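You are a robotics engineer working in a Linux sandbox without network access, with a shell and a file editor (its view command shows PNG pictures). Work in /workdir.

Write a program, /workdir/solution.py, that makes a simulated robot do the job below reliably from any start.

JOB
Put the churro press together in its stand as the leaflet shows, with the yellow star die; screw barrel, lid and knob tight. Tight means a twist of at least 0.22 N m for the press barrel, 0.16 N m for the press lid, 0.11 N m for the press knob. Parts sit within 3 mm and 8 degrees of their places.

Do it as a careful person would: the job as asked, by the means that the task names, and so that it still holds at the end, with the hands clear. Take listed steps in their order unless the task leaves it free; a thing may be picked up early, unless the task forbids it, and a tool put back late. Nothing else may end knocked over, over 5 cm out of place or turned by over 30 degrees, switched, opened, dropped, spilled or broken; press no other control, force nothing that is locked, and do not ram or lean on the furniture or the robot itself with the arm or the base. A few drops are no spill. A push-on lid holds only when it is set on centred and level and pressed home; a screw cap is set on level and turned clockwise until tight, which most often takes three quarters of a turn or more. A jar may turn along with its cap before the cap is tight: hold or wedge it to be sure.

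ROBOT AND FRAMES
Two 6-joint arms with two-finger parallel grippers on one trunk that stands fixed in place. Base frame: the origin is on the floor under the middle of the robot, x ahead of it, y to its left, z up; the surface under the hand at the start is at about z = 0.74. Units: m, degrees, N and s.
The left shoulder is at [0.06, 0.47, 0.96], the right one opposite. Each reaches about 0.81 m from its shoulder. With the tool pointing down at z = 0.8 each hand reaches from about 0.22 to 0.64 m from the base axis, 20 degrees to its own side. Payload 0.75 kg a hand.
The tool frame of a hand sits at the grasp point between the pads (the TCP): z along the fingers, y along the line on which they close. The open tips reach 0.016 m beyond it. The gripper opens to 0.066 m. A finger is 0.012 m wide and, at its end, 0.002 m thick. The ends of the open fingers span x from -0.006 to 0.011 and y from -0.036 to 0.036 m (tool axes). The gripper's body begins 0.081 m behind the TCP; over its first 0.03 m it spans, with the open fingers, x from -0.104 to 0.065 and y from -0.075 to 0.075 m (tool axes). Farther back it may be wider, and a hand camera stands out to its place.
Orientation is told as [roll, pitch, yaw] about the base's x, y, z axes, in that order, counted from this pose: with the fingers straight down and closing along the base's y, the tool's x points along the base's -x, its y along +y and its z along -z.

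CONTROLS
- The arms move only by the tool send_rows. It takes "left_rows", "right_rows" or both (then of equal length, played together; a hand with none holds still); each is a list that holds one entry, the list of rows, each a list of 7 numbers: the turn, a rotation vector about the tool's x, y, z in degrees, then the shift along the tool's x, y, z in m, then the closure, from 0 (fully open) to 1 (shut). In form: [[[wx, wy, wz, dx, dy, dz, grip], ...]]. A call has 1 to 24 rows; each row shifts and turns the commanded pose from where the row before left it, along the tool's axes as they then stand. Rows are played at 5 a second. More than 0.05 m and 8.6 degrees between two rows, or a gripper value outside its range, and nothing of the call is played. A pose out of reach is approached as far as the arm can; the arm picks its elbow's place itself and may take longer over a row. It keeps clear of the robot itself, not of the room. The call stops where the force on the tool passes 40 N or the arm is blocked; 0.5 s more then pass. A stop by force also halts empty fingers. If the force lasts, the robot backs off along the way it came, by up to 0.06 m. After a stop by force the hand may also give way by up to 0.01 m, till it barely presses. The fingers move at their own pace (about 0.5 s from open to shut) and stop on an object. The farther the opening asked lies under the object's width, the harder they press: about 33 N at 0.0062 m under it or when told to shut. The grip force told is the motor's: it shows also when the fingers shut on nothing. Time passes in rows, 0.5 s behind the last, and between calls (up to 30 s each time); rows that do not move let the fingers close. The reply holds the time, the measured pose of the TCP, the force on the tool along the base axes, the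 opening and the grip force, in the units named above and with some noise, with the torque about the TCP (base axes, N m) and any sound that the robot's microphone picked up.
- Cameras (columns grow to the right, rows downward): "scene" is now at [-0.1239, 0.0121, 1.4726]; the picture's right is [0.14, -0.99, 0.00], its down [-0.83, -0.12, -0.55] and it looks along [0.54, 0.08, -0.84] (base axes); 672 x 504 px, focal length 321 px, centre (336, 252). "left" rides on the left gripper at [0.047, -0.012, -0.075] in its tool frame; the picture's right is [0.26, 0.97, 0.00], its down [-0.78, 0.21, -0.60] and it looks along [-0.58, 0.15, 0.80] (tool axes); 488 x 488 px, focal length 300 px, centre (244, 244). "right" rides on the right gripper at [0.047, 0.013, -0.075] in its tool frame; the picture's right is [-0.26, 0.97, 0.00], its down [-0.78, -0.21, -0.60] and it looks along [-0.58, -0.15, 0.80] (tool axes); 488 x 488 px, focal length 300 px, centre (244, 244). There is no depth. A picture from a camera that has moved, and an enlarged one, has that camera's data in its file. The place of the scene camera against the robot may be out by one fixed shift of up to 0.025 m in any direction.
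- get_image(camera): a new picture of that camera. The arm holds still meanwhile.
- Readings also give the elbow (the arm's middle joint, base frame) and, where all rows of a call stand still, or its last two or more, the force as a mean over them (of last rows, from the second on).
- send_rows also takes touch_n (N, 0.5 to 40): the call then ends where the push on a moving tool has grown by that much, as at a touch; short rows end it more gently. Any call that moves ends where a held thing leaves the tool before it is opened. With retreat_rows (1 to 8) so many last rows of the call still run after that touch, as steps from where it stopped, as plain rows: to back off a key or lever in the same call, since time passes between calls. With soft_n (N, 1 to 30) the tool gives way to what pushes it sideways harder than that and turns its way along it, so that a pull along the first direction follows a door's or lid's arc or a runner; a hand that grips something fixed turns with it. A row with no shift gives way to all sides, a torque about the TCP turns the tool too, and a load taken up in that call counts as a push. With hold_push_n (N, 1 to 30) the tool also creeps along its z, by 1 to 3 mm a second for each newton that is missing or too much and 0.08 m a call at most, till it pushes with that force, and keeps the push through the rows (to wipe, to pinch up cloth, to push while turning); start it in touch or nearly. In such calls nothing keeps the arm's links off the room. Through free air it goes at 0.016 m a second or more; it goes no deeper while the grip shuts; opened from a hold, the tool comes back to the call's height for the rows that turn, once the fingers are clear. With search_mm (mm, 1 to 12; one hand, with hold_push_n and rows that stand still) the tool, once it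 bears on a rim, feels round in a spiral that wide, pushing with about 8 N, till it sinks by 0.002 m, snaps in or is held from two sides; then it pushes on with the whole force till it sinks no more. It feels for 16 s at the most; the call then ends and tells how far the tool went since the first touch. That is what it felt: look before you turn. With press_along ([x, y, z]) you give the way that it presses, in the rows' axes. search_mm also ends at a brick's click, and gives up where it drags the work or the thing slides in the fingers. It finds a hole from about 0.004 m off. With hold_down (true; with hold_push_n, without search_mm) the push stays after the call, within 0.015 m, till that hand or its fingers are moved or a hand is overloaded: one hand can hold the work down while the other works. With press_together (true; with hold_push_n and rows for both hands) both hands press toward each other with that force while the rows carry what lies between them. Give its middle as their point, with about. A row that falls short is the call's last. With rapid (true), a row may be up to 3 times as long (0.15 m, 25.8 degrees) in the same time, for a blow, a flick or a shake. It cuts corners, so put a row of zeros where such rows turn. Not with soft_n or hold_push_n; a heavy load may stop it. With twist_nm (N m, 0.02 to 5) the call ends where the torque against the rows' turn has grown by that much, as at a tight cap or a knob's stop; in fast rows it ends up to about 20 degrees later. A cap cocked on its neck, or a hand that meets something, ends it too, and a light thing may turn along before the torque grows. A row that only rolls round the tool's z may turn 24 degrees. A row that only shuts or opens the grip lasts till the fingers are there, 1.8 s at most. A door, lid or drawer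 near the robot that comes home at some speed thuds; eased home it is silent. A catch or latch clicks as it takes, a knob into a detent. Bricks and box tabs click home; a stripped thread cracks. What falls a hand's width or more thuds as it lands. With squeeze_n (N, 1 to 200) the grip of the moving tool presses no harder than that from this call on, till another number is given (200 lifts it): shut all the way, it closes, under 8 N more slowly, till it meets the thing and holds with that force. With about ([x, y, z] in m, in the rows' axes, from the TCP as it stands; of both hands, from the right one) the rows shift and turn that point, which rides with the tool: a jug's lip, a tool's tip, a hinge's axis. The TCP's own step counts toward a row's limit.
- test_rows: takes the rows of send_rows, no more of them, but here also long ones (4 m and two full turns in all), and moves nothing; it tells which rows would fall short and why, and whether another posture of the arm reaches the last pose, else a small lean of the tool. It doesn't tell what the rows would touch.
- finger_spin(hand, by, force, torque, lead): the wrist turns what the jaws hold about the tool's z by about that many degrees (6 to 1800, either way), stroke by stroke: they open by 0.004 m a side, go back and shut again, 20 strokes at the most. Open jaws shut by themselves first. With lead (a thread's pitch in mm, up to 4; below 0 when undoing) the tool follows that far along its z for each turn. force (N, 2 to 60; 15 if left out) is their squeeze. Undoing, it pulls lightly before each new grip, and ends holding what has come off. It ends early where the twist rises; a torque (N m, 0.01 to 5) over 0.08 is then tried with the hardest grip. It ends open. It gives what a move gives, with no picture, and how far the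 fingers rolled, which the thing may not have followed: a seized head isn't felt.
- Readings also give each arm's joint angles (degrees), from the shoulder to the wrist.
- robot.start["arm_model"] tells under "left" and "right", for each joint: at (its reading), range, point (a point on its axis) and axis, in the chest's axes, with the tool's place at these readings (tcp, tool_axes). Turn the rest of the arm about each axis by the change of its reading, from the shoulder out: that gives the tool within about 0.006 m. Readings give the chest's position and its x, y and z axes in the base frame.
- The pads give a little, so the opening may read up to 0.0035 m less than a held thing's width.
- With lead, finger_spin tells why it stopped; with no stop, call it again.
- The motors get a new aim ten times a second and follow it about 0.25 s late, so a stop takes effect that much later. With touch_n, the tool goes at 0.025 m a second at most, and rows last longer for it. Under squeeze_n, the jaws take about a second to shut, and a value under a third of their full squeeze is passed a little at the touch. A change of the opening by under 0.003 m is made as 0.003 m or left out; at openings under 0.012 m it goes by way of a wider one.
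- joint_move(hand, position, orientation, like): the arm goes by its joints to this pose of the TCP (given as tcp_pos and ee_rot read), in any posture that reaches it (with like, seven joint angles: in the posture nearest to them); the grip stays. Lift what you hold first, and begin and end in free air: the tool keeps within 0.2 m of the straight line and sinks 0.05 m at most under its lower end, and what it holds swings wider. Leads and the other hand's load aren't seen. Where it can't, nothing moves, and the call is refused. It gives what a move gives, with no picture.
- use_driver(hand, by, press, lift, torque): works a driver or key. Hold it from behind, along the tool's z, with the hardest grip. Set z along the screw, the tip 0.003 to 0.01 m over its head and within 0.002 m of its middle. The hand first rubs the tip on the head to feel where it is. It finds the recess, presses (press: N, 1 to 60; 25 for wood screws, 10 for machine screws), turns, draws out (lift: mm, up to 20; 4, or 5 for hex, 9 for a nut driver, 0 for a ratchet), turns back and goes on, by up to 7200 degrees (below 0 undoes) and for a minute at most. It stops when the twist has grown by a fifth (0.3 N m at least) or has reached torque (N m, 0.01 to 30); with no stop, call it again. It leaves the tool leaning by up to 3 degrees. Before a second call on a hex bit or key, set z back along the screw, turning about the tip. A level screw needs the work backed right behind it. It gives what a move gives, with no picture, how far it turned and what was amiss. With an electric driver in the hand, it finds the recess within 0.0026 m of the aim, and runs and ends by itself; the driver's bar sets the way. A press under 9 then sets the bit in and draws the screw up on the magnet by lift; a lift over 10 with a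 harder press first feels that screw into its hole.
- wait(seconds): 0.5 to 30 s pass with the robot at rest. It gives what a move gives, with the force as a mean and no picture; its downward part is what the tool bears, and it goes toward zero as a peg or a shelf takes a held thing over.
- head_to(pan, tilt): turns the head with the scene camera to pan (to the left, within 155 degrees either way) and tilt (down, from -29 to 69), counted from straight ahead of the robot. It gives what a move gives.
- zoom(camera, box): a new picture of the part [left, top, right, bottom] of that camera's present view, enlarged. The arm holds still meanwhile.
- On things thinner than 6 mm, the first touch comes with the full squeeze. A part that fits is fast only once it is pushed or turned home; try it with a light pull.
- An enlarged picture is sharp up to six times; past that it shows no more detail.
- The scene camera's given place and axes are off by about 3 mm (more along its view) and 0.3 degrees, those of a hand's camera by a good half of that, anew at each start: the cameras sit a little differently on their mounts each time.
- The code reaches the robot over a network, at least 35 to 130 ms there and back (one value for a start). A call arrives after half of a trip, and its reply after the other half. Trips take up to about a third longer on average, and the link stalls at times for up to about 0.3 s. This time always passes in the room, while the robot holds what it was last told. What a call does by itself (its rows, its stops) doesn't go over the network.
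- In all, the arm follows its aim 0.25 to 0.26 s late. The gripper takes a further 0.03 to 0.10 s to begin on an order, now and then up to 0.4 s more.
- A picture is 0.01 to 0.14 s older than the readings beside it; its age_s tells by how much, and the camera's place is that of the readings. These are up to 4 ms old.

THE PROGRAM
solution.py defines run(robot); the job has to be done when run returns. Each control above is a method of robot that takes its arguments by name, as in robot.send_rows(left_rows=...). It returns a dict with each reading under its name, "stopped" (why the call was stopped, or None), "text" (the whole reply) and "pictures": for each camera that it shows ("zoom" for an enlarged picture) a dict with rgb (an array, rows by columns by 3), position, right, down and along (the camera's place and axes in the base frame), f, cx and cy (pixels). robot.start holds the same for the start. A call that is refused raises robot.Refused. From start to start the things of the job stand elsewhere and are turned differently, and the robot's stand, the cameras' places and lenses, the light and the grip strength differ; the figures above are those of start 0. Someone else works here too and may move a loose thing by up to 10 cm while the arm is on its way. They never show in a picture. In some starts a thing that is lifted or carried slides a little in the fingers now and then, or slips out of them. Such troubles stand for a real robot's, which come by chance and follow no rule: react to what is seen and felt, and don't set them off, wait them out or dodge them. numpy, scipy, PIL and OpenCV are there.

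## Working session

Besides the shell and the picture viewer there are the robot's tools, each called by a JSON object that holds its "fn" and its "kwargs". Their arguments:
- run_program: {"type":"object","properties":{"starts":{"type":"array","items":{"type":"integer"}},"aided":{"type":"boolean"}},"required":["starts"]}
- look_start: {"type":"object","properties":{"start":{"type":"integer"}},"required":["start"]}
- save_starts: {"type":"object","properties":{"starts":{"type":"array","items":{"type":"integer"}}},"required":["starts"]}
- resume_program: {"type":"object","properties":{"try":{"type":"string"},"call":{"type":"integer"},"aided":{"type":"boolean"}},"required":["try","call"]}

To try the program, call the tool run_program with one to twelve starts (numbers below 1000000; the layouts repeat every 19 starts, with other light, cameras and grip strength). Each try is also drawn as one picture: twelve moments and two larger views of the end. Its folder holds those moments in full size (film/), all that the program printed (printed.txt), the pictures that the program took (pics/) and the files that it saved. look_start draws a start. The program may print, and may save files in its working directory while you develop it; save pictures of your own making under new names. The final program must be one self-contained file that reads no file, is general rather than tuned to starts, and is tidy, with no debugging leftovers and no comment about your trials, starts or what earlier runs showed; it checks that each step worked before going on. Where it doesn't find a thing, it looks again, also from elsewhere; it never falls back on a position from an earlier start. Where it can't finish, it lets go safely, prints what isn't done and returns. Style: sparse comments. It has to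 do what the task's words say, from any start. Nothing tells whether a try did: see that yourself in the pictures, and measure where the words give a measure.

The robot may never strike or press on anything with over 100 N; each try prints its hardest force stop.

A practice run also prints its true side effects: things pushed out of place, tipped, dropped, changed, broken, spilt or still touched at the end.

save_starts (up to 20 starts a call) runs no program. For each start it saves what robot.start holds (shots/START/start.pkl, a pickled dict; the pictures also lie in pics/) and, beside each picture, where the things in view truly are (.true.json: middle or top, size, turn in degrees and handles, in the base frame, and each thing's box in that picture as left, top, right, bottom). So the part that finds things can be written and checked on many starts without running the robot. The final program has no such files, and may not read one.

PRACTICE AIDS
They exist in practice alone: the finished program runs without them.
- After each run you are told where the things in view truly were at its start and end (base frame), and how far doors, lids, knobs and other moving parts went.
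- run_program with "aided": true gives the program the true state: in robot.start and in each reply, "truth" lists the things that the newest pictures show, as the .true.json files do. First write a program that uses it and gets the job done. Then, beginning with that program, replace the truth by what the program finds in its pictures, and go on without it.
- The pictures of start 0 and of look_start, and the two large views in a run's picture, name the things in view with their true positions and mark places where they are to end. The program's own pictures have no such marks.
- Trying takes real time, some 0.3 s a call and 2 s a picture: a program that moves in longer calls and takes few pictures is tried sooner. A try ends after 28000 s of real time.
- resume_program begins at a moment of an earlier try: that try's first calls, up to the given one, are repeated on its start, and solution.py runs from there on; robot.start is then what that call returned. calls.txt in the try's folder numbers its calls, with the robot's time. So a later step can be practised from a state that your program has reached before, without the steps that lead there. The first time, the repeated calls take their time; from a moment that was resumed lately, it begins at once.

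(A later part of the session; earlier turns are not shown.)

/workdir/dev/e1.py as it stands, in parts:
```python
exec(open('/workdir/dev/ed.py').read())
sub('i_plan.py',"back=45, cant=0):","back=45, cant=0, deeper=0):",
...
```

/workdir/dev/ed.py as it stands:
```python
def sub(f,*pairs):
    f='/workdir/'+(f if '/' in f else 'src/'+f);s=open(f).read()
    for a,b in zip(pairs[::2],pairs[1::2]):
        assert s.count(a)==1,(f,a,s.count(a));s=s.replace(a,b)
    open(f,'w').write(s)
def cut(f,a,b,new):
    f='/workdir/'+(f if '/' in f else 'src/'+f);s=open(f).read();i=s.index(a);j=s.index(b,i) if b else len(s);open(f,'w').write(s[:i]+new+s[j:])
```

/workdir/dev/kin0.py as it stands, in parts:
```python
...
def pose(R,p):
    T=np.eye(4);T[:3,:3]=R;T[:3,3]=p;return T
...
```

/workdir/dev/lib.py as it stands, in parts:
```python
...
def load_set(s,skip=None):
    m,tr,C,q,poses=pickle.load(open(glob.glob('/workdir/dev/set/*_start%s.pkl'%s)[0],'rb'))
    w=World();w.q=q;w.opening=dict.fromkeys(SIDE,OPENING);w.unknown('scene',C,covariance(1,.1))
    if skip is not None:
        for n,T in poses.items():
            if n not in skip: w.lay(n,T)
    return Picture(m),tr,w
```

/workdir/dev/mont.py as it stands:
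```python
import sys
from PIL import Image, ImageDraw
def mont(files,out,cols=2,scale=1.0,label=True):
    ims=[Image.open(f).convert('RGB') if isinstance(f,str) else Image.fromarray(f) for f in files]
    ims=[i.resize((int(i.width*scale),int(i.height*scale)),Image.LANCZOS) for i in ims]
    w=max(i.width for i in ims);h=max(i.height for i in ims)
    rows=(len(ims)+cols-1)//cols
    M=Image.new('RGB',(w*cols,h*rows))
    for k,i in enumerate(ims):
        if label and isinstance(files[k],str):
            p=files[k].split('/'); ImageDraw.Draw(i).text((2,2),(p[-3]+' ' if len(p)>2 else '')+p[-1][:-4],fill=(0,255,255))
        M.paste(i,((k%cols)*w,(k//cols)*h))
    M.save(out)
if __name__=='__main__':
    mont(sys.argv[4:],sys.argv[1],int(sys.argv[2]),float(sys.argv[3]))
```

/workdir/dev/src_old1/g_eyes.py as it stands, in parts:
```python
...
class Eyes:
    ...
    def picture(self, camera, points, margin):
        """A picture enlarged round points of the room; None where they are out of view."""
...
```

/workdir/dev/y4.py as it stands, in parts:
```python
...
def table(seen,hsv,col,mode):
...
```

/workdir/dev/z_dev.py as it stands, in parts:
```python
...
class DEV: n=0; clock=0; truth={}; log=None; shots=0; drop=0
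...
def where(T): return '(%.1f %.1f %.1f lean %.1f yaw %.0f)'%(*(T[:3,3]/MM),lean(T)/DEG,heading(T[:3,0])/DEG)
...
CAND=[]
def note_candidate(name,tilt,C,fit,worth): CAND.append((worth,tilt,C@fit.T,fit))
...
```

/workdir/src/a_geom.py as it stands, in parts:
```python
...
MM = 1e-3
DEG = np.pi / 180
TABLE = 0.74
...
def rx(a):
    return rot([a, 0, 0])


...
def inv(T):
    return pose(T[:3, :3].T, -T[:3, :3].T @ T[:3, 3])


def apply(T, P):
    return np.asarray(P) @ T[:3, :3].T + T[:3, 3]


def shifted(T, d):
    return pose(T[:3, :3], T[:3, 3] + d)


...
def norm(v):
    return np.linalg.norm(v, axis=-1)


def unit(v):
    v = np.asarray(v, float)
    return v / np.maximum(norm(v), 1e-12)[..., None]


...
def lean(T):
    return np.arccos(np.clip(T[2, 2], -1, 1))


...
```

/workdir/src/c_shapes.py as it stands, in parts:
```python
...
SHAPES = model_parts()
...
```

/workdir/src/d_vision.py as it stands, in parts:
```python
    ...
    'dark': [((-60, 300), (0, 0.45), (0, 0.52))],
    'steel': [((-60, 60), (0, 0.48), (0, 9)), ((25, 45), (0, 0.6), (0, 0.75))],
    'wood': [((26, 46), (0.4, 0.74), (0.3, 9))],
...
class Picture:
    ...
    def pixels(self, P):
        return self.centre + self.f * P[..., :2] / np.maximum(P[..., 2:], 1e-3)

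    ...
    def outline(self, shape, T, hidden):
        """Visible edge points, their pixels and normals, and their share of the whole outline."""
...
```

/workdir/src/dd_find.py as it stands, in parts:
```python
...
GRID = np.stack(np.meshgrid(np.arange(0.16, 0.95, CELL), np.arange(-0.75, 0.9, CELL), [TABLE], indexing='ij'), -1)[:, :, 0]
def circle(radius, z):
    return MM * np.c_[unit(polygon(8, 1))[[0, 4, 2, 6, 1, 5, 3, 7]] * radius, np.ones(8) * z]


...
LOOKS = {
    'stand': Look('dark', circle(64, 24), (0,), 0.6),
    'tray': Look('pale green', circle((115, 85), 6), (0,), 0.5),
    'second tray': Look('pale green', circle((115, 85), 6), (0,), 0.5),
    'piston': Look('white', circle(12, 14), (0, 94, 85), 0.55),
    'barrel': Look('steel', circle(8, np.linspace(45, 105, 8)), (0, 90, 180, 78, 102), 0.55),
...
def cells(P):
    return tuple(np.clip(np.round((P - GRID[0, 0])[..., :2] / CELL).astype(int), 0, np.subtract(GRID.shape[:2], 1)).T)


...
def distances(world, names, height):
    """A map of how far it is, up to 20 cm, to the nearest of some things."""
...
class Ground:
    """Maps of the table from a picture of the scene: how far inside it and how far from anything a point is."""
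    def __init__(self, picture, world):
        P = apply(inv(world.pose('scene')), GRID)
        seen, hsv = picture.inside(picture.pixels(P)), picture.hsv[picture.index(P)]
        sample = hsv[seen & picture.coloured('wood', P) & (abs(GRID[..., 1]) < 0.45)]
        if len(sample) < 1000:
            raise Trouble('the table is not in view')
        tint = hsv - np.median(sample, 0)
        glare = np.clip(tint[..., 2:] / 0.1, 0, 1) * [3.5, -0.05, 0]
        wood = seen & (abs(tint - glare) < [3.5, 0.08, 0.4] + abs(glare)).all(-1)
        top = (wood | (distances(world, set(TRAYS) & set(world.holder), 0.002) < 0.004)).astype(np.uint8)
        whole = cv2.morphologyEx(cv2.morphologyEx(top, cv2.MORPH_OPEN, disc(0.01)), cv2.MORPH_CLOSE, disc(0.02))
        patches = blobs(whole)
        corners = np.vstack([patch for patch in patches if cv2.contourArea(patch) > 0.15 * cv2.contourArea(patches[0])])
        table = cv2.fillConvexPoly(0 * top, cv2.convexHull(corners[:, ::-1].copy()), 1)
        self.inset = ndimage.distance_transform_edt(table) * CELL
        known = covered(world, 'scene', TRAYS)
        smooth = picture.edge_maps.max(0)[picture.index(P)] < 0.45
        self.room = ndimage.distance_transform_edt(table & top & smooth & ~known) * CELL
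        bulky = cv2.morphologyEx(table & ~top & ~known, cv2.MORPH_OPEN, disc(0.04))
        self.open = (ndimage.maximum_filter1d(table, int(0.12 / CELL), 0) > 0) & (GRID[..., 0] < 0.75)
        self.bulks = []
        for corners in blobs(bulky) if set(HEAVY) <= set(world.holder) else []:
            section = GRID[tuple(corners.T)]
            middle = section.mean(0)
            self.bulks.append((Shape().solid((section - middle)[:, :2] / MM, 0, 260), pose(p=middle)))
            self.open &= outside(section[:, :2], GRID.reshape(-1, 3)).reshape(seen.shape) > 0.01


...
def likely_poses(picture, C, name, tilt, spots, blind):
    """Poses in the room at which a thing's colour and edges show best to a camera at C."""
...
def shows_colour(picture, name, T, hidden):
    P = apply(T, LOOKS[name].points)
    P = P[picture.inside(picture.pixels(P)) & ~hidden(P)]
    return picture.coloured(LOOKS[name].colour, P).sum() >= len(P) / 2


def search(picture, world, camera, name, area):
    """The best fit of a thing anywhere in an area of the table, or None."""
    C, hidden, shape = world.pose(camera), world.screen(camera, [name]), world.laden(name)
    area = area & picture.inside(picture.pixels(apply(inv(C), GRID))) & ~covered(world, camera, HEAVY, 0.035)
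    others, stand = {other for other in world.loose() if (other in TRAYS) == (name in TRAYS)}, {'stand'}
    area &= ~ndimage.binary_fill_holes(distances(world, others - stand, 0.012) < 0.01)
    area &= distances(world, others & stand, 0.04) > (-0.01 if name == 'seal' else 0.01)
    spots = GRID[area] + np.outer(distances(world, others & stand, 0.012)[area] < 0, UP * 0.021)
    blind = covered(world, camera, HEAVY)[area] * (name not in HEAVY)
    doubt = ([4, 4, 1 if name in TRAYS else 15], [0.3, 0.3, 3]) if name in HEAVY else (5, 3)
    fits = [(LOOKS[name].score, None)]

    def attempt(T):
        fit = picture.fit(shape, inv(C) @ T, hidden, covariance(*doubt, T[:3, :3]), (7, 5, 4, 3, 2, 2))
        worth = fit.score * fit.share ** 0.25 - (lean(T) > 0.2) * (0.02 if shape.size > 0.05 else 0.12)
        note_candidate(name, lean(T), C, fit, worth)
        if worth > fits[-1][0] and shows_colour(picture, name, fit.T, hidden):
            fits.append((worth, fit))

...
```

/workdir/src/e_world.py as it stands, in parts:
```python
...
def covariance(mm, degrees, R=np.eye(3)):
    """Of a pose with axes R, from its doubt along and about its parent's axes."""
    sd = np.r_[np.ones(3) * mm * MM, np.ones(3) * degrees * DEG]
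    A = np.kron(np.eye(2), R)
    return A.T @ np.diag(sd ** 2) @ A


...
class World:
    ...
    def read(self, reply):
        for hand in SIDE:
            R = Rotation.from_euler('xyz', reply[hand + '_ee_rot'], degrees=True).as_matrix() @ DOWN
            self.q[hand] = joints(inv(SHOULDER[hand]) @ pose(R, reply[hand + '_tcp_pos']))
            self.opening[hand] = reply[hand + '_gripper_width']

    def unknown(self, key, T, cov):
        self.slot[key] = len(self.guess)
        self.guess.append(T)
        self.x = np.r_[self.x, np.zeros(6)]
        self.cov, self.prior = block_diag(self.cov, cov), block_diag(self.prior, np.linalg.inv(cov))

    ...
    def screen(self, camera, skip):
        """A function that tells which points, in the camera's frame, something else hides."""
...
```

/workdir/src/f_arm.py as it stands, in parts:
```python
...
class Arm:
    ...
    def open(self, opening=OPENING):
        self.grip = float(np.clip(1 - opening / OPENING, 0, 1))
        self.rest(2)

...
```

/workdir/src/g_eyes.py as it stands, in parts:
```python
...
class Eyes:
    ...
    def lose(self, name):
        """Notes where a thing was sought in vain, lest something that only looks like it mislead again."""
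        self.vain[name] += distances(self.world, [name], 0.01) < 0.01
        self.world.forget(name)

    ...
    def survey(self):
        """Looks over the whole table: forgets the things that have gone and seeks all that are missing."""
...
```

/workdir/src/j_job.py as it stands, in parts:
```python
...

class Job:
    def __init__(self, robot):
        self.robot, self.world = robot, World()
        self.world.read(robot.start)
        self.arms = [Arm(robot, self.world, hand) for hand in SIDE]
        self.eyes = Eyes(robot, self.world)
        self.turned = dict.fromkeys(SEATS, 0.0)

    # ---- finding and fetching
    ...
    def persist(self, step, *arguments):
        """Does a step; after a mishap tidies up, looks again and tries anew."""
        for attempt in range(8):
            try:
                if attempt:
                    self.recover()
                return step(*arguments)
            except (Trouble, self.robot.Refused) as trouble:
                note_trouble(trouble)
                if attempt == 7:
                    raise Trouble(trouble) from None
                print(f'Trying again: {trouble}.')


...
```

```bash
cd /workdir && export OPENBLAS_NUM_THREADS=1 && python3 - <<'E'
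exec(open('/workdir/dev/ed.py').read())
sub('dd_find.py',"""        self.inset = ndimage""","""        # Bits of the floor look like the table, so its near edge is taken where most of it runs.
        table[:int(np.percentile(whole.argmax(0)[table.any(0)], 35))] = 0
        self.inset = ndimage""")
sub('d_vision.py',"((25, 45), (0, 0.6), (0, 0.75))],","((25, 45), (0, 0.6), (0, 0.75)), ((60, 110), (0, 0.4), (0, 0.72))],")
sub('g_eyes.py',"""        self.vain[name] += distances(self.world, [name], 0.01) < 0.01
""","""        height = apply(self.world.pose(name), SHAPES[name].middle)[2] - TABLE
        self.vain[name] += ndimage.binary_fill_holes(distances(self.world, [name], height) < 0.01)
""")
sub('j_job.py',"for attempt in range(8):\n            try:","for attempt in range(ATTEMPTS):\n            try:","if attempt == 7:","if attempt == ATTEMPTS - 1:",
"class Job:","ATTEMPTS = 12\n\n\nclass Job:")
cut('dd_find.py',"    fits = [(LOOKS[name].score, None)]",None,'''    fits = [(0.0, None)]

    def attempt(T):
        fit = picture.fit(shape, inv(C) @ T, hidden, covariance(*doubt, T[:3, :3]), (7, 5, 4, 3, 2, 2))
        worth = fit.score * fit.share ** 0.25 - (lean(T) > 0.2) * (0.02 if shape.size > 0.05 else 0.12)
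        note_candidate(name, lean(T), C, fit, worth)
        if worth > max(fits[-1][0], LOOKS[name].score) and shows_colour(picture, name, fit.T, hidden):
            fits.append((worth, fit))
        return worth

    for tilt in np.radians(LOOKS[name].tilts):
        if fits[-1][0] < 0.76 and (poses := likely_poses(picture, C, name, tilt, spots, blind)):
            T = max(poses, key=attempt)
            ray = unit(T[:3, 3] - C[:3, 3])
            for step in np.vstack([circle(2, 0)[:4] + ray * depth for depth in (0, 0.009)]):
                if fits[-1][0] < 0.76:
                    attempt(shifted(T, step))
    if name == 'barrel' and len(fits) > 1:
        T = C @ fits[-1][1].T
        for end_for_end in (pose(), pose(rx(np.pi), 2 * shape.middle)):
            for step in circle(3, 0):
                attempt(shifted(T @ end_for_end, step))
    return fits[-1][1]


''')
E
grep -E "STAND|TOW" runs/047_start183/log.txt | cut -c1-120
cat > dev/v8.py <<'E'
exec(open('/workdir/dev/lib.py').read())
DEV.log=open('/dev/null','w')
for f in sorted(glob.glob('/workdir/dev/set/*.pkl'))[int(sys.argv[1])::2]:
    s=int(f.split('start')[1][:-4]);P,tr,w=load_set(s);t=time.time()
    e=Eyes.__new__(Eyes);e.world=w;e.vain=dict.fromkeys(LOOKS,0);e.mosaic=lambda c:P;note_survey=lambda *a:0
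    e.survey();out=[];g=e.ground
    for n in LOOKS:
        if n not in w.holder: out.append('no '+n) if n!='die holder' else 0
        elif n in tr:
            T=w.pose(n);d=norm((apply(T,SHAPES[n].middle)-tr[n][0])[:2])
            if d>.025 or abs(lean(T)/DEG-tr[n][2])>15: out.append('BAD %s %.0f %.0f/%.0f'%(n,d/MM,lean(T)/DEG,tr[n][2]))
    x=GRID[(g.inset[:,cells(np.array([0,0,0]))[1]]>0).argmax(),0,0]-w.pose('stand')[0,3]+tr['stand'][0][0]
    print(s,'%.0f'%(x/MM),'%.0fs'%(time.time()-t),*out,end=' | ',flush=True)
E
(python3 dev/v8.py 0 > /tmp/a0.txt 2>&1 &) ; python3 dev/v8.py 1 > /tmp/a1.txt 2>&1; sleep 10; cat /tmp/a0.txt /tmp/a1.txt
```

```text
  69   156 STAND (429.6 4.7 740.0 lean 0.0 yaw -178) TRUE@69 [0.43, -0.002, 0.765] y-179 t0
  69   156 TOW left tilt 30 cost 1.0 [-98.08 -47.68  -0.  ] 109 [-47.  41.  83. -37.  34.  67.]
 104   206 STAND (326.5 -31.6 740.0 lean 0.0 yaw -177) TRUE@104 [0.326, -0.037, 0.765] y-177 t0
133 221 18s | 136 223 13s | 139 221 15s | 141 224 18s | 143 223 30s no piston | 146 221 19s | 153 221 19s | 157 222 14s | 160 221 14s | 162 221 60s no second tray | 164 269 13s | 168 226 22s | 171 220 22s | 174 222 18s | 177 222 19s | 182 268 19s | 184 224 16s BAD knob 392 96/0 | 135 226 17s | 137 224 14s | 140 226 35s | 142 220 24s | 144 267 18s | 148 222 21s | 154 229 13s | 159 223 23s | 161 222 37s | 163 269 17s | 167 222 21s | 169 272 19s | 173 226 17s | 175 222 16s | 178 221 16s | 183 270 13s | 185 220 15s | 189 224 18s | 
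```

```bash
cd /workdir && for r in 031_start126 026_start69 022_start12 031_start106 029_start106 031_start116 029_start97 028_start59 031_start129 029_start110 031_start117 031_start128 031_start130 029_start96 031_start103; do echo -n "$r: "; grep "STAND" runs/$r/log.txt | tail -1 | sed 's/.*TRUE@[0-9]*//' | tr '\n' ' '; done; export OPENBLAS_NUM_THREADS=1; cat > dev/v6.py <<'E'
exec(open('/workdir/dev/lib.py').read())
s,name=184,'knob'
P,tr,w=load_set(s,[name]);C=w.pose('scene');p=np.array(tr[name][0]);no=lambda Q:Q[:,2]<0
R=[]
for dx in range(-8,9,2):
  for dy in range(-8,9,2):
    T=pose(p=[p[0]+dx*MM,p[1]+dy*MM,TABLE]);f=P.fit(SHAPES[name],inv(C)@T,no,covariance(5,3),(7,5,4,3,2,2));R.append((f.score,dx,dy,f))
R.sort(key=lambda r:-r[0])
for r in R[:12:2]: print('%.2f'%r[0],r[1:3],where(C@r[3].T))
out=[]
for f in (R[0][3],R[10][3]):
    u=P.pixels(apply(inv(C),p)).astype(int);r=40;k=6
    img=cv2.resize(P.rgb[u[1]-r:u[1]+r,u[0]-r:u[0]+r,::-1],None,fx=k,fy=k,interpolation=cv2.INTER_CUBIC)
    for x in P.outline(SHAPES[name],f.T,no)[1]: cv2.circle(img,tuple(((x-u+r+.5)*k).astype(int).tolist()),2,(255,255,0),-1)
    out.append(img)
cv2.imwrite('v/a.png',np.hstack(out))
E
echo; python3 dev/v6.py
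```

```text
031_start126:  [0.313, -0.041, 0.765] y-177 t0 026_start69: 022_start12: 031_start106:  [0.329, 0.069, 0.765] y93 t0 029_start106: 031_start116:  [0.288, -0.038, 0.765] y-95 t0 029_start97: 028_start59: 031_start129:  [0.281, -0.057, 0.765] y-79 t0 029_start110: 031_start117:  [0.283, -0.051, 0.765] y-3 t0 031_start128:  [0.279, -0.055, 0.765] y90 t0 031_start130:  [0.283, 0.078, 0.765] y-88 t0 029_start96: 031_start103:  [0.28, 0.085, 0.765] y77 t0 
0.75 (6, 2) (260.2 -174.9 735.5 lean 0.3 yaw 0)
0.74 (4, 4) (260.0 -174.8 735.9 lean 0.3 yaw 0)
0.74 (2, 2) (259.9 -174.8 736.1 lean 0.2 yaw 0)
0.74 (4, -2) (260.1 -175.0 735.5 lean 0.2 yaw 0)
0.74 (2, -4) (260.1 -175.0 735.7 lean 0.2 yaw -0)
0.74 (0, 0) (259.8 -174.8 736.2 lean 0.2 yaw 0)
```

View /workdir/v/a.png

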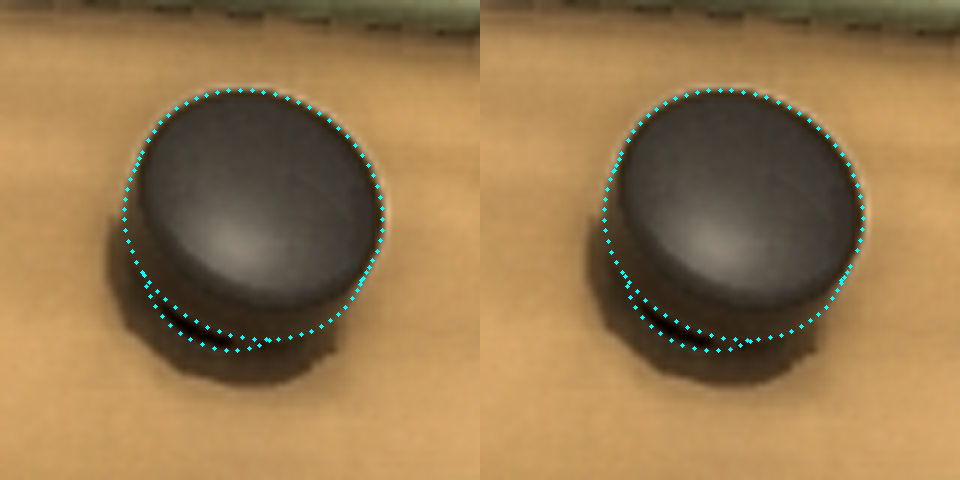

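```bash
cd /workdir && export OPENBLAS_NUM_THREADS=1 && python3 - <<'E'
exec(open('/workdir/dev/ed.py').read())
cut('dd_find.py',"    for tilt in np.radians(LOOKS[name].tilts):","    if name == 'barrel' and",'''    for tilt in np.radians(LOOKS[name].tilts):
        poses = sorted(likely_poses(picture, C, name, tilt, spots, blind), key=attempt) if fits[-1][0] < 0.76 else []
        # The edge of its shadow may draw a fit away from a thing.
        for T, step in product(poses[:-3:-1], circle(5, -4)):
            if not tilt and fits[-1][0] < 0.7:
                attempt(shifted(T, step))
''')
E
(python3 dev/v8.py 0 > /tmp/a0.txt 2>&1 &) ; python3 dev/v8.py 1 > /tmp/a1.txt 2>&1; sleep 15; cat /tmp/a0.txt /tmp/a1.txt | tr '|' '\n' | grep -E "no |BAD"; cat /tmp/a0.txt /tmp/a1.txt | tr '|' '\n' | wc -l
```

```text
 143 223 45s no piston 
 162 221 46s no second tray 
 185 223 16s BAD knob 3 64/0 
36
```

```bash
cd /workdir && export OPENBLAS_NUM_THREADS=1 && grep -E "FIND knob" runs/047_start185/log.txt | cut -c1-120; grep -E "FIND second" runs/044_start16[28]/log.txt | cut -c1-140 | head -6; cat > dev/v6.py <<'E'
exec(open('/workdir/dev/lib.py').read())
out=[]
for s,name in [(185,'knob'),(162,'second tray'),(168,'second tray')]:
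    P,tr,w=load_set(s,[name] if name=='knob' else [n for n in LOOKS if n not in('stand','tray')]);g=Ground(P,w);CAND.clear();C=w.pose('scene')
    f=search(P,w,'scene',name,g.open)
    print(s,name,f and f.score,where(w.pose('tray')))
    for x in sorted(CAND,key=lambda x:-x[0])[:4]: print('   %.2f %.2f %.2f'%(x[0],x[3].score,x[3].share),round(x[1]/DEG),where(x[2]),shows_colour(P,name,x[3].T,w.screen('scene',[name])))
    if s==162: cv2.imwrite('v/a.png',cv2.resize(P.rgb[200:900,300:1700,::-1],None,fx=.7,fy=.7))
E
python3 dev/v6.py
```

```text
  13    12 FIND knob scene 0.87 (348.4 -423.1 739.5 lean 0.9 yaw 0) TRUE@13 [0.359, -0.416, 0.753] y118 t0
runs/044_start162/log.txt:  13    12 FIND second tray scene 0.70 (330.5 -88.3 740.0 lean 0.0 yaw 90) None
runs/044_start168/log.txt:  13    11 FIND second tray scene None None
runs/044_start168/log.txt:  70   172 FIND second tray scene None None
runs/044_start168/log.txt: 104   222 FIND second tray scene 0.84 (439.4 -223.9 740.0 lean 0.0 yaw 96) None
185 knob 0.6901837766361225 (384.9 -247.3 740.0 lean 0.0 yaw 91)
   0.57 0.69 1.00 70 (366.7 -425.2 752.3 lean 64.3 yaw -130) True
   0.53 0.69 0.79 95 (484.3 -9.6 787.2 lean 96.9 yaw -83) True
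   0.51 0.71 0.62 70 (477.8 -19.8 772.4 lean 60.5 yaw -126) True
   0.50 0.50 1.00 0 (348.9 -409.4 743.5 lean 4.1 yaw 0) True
162 second tray None (335.9 381.3 740.0 lean 0.0 yaw 90)
   0.45 0.45 1.00 0 (338.3 -100.3 736.1 lean 0.3 yaw 92) True
   0.43 0.43 1.00 0 (338.3 -98.3 736.4 lean 0.1 yaw 92) True
   0.43 0.43 1.00 0 (335.9 -98.6 739.7 lean 0.1 yaw 92) True
   0.43 0.43 1.00 0 (334.4 -96.9 740.7 lean 0.2 yaw 88) True
168 second tray 0.6770250891719782 (435.0 278.4 740.0 lean 0.0 yaw 91)
   0.68 0.68 1.00 0 (441.6 -197.6 734.7 lean 0.1 yaw 90) True
   0.68 0.68 1.00 0 (440.9 -201.0 735.6 lean 0.1 yaw 90) True
   0.61 0.61 1.00 0 (440.5 -198.7 738.3 lean 1.0 yaw 90) True
   0.56 0.56 1.00 0 (440.1 -193.3 736.7 lean 0.3 yaw 90) True
```

View /workdir/v/a.png

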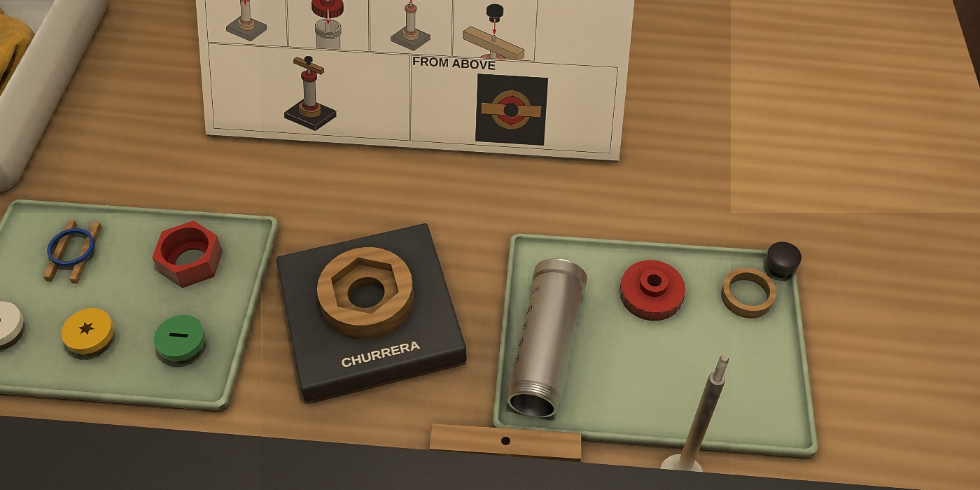

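```bash
cd /workdir && export OPENBLAS_NUM_THREADS=1 && python3 - <<'E'
exec(open('/workdir/dev/ed.py').read())
sub('dd_find.py',"product(poses[:-3:-1], circle(5, -4))","product(poses[:-3:-1], [*circle(3, 0), *circle(6.5, 0)])")
sub('dev/v8.py',"P,tr,w=load_set(s);","P,tr,w=load_set(s);w.unknown('scene',shifted(w.pose('scene'),np.random.default_rng(s).normal(size=3)*float(sys.argv[2])*MM),covariance(12,.35));","d>.025","d>.035")
E
for k in 0 7; do (python3 dev/v8.py 0 $k > /tmp/a0$k.txt 2>&1 &) ; python3 dev/v8.py 1 $k > /tmp/a1$k.txt 2>&1; done; sleep 20; cat /tmp/a[01][07].txt | tr '|' '\n' | grep -E "no |BAD"; cat /tmp/a[01][07].txt | tr '|' '\n' | wc -l
```

```text
Still running in the background as job /tmp/bash_jobs.1000/824e355c5a73 (pid 6761).
```

```bash
cd /workdir && cat /tmp/bash_jobs.1000/824e355c5a73/stdout | tail -30; cat /tmp/a[01][07].txt | tr '|' '\n' | grep -E "no |BAD"; cat /tmp/a[01][07].txt | wc -l; wc -l src/*
```

```text
 143 223 54s no piston 
 162 222 41s no piston 
 143 225 34s no piston BAD bar 77 91/0 
 140 224 34s no piston BAD knob 357 84/0 
72
 143 223 54s no piston 
 162 222 41s no piston 
 143 225 34s no piston BAD bar 77 91/0 
 140 224 34s no piston BAD knob 357 84/0 
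0
   127 src/a_geom.py
    78 src/b_kin.py
   170 src/c_shapes.py
   140 src/d_vision.py
   174 src/dd_find.py
   197 src/e_world.py
   258 src/f_arm.py
   220 src/g_eyes.py
   193 src/i_plan.py
   484 src/j_job.py
  2041 total
```

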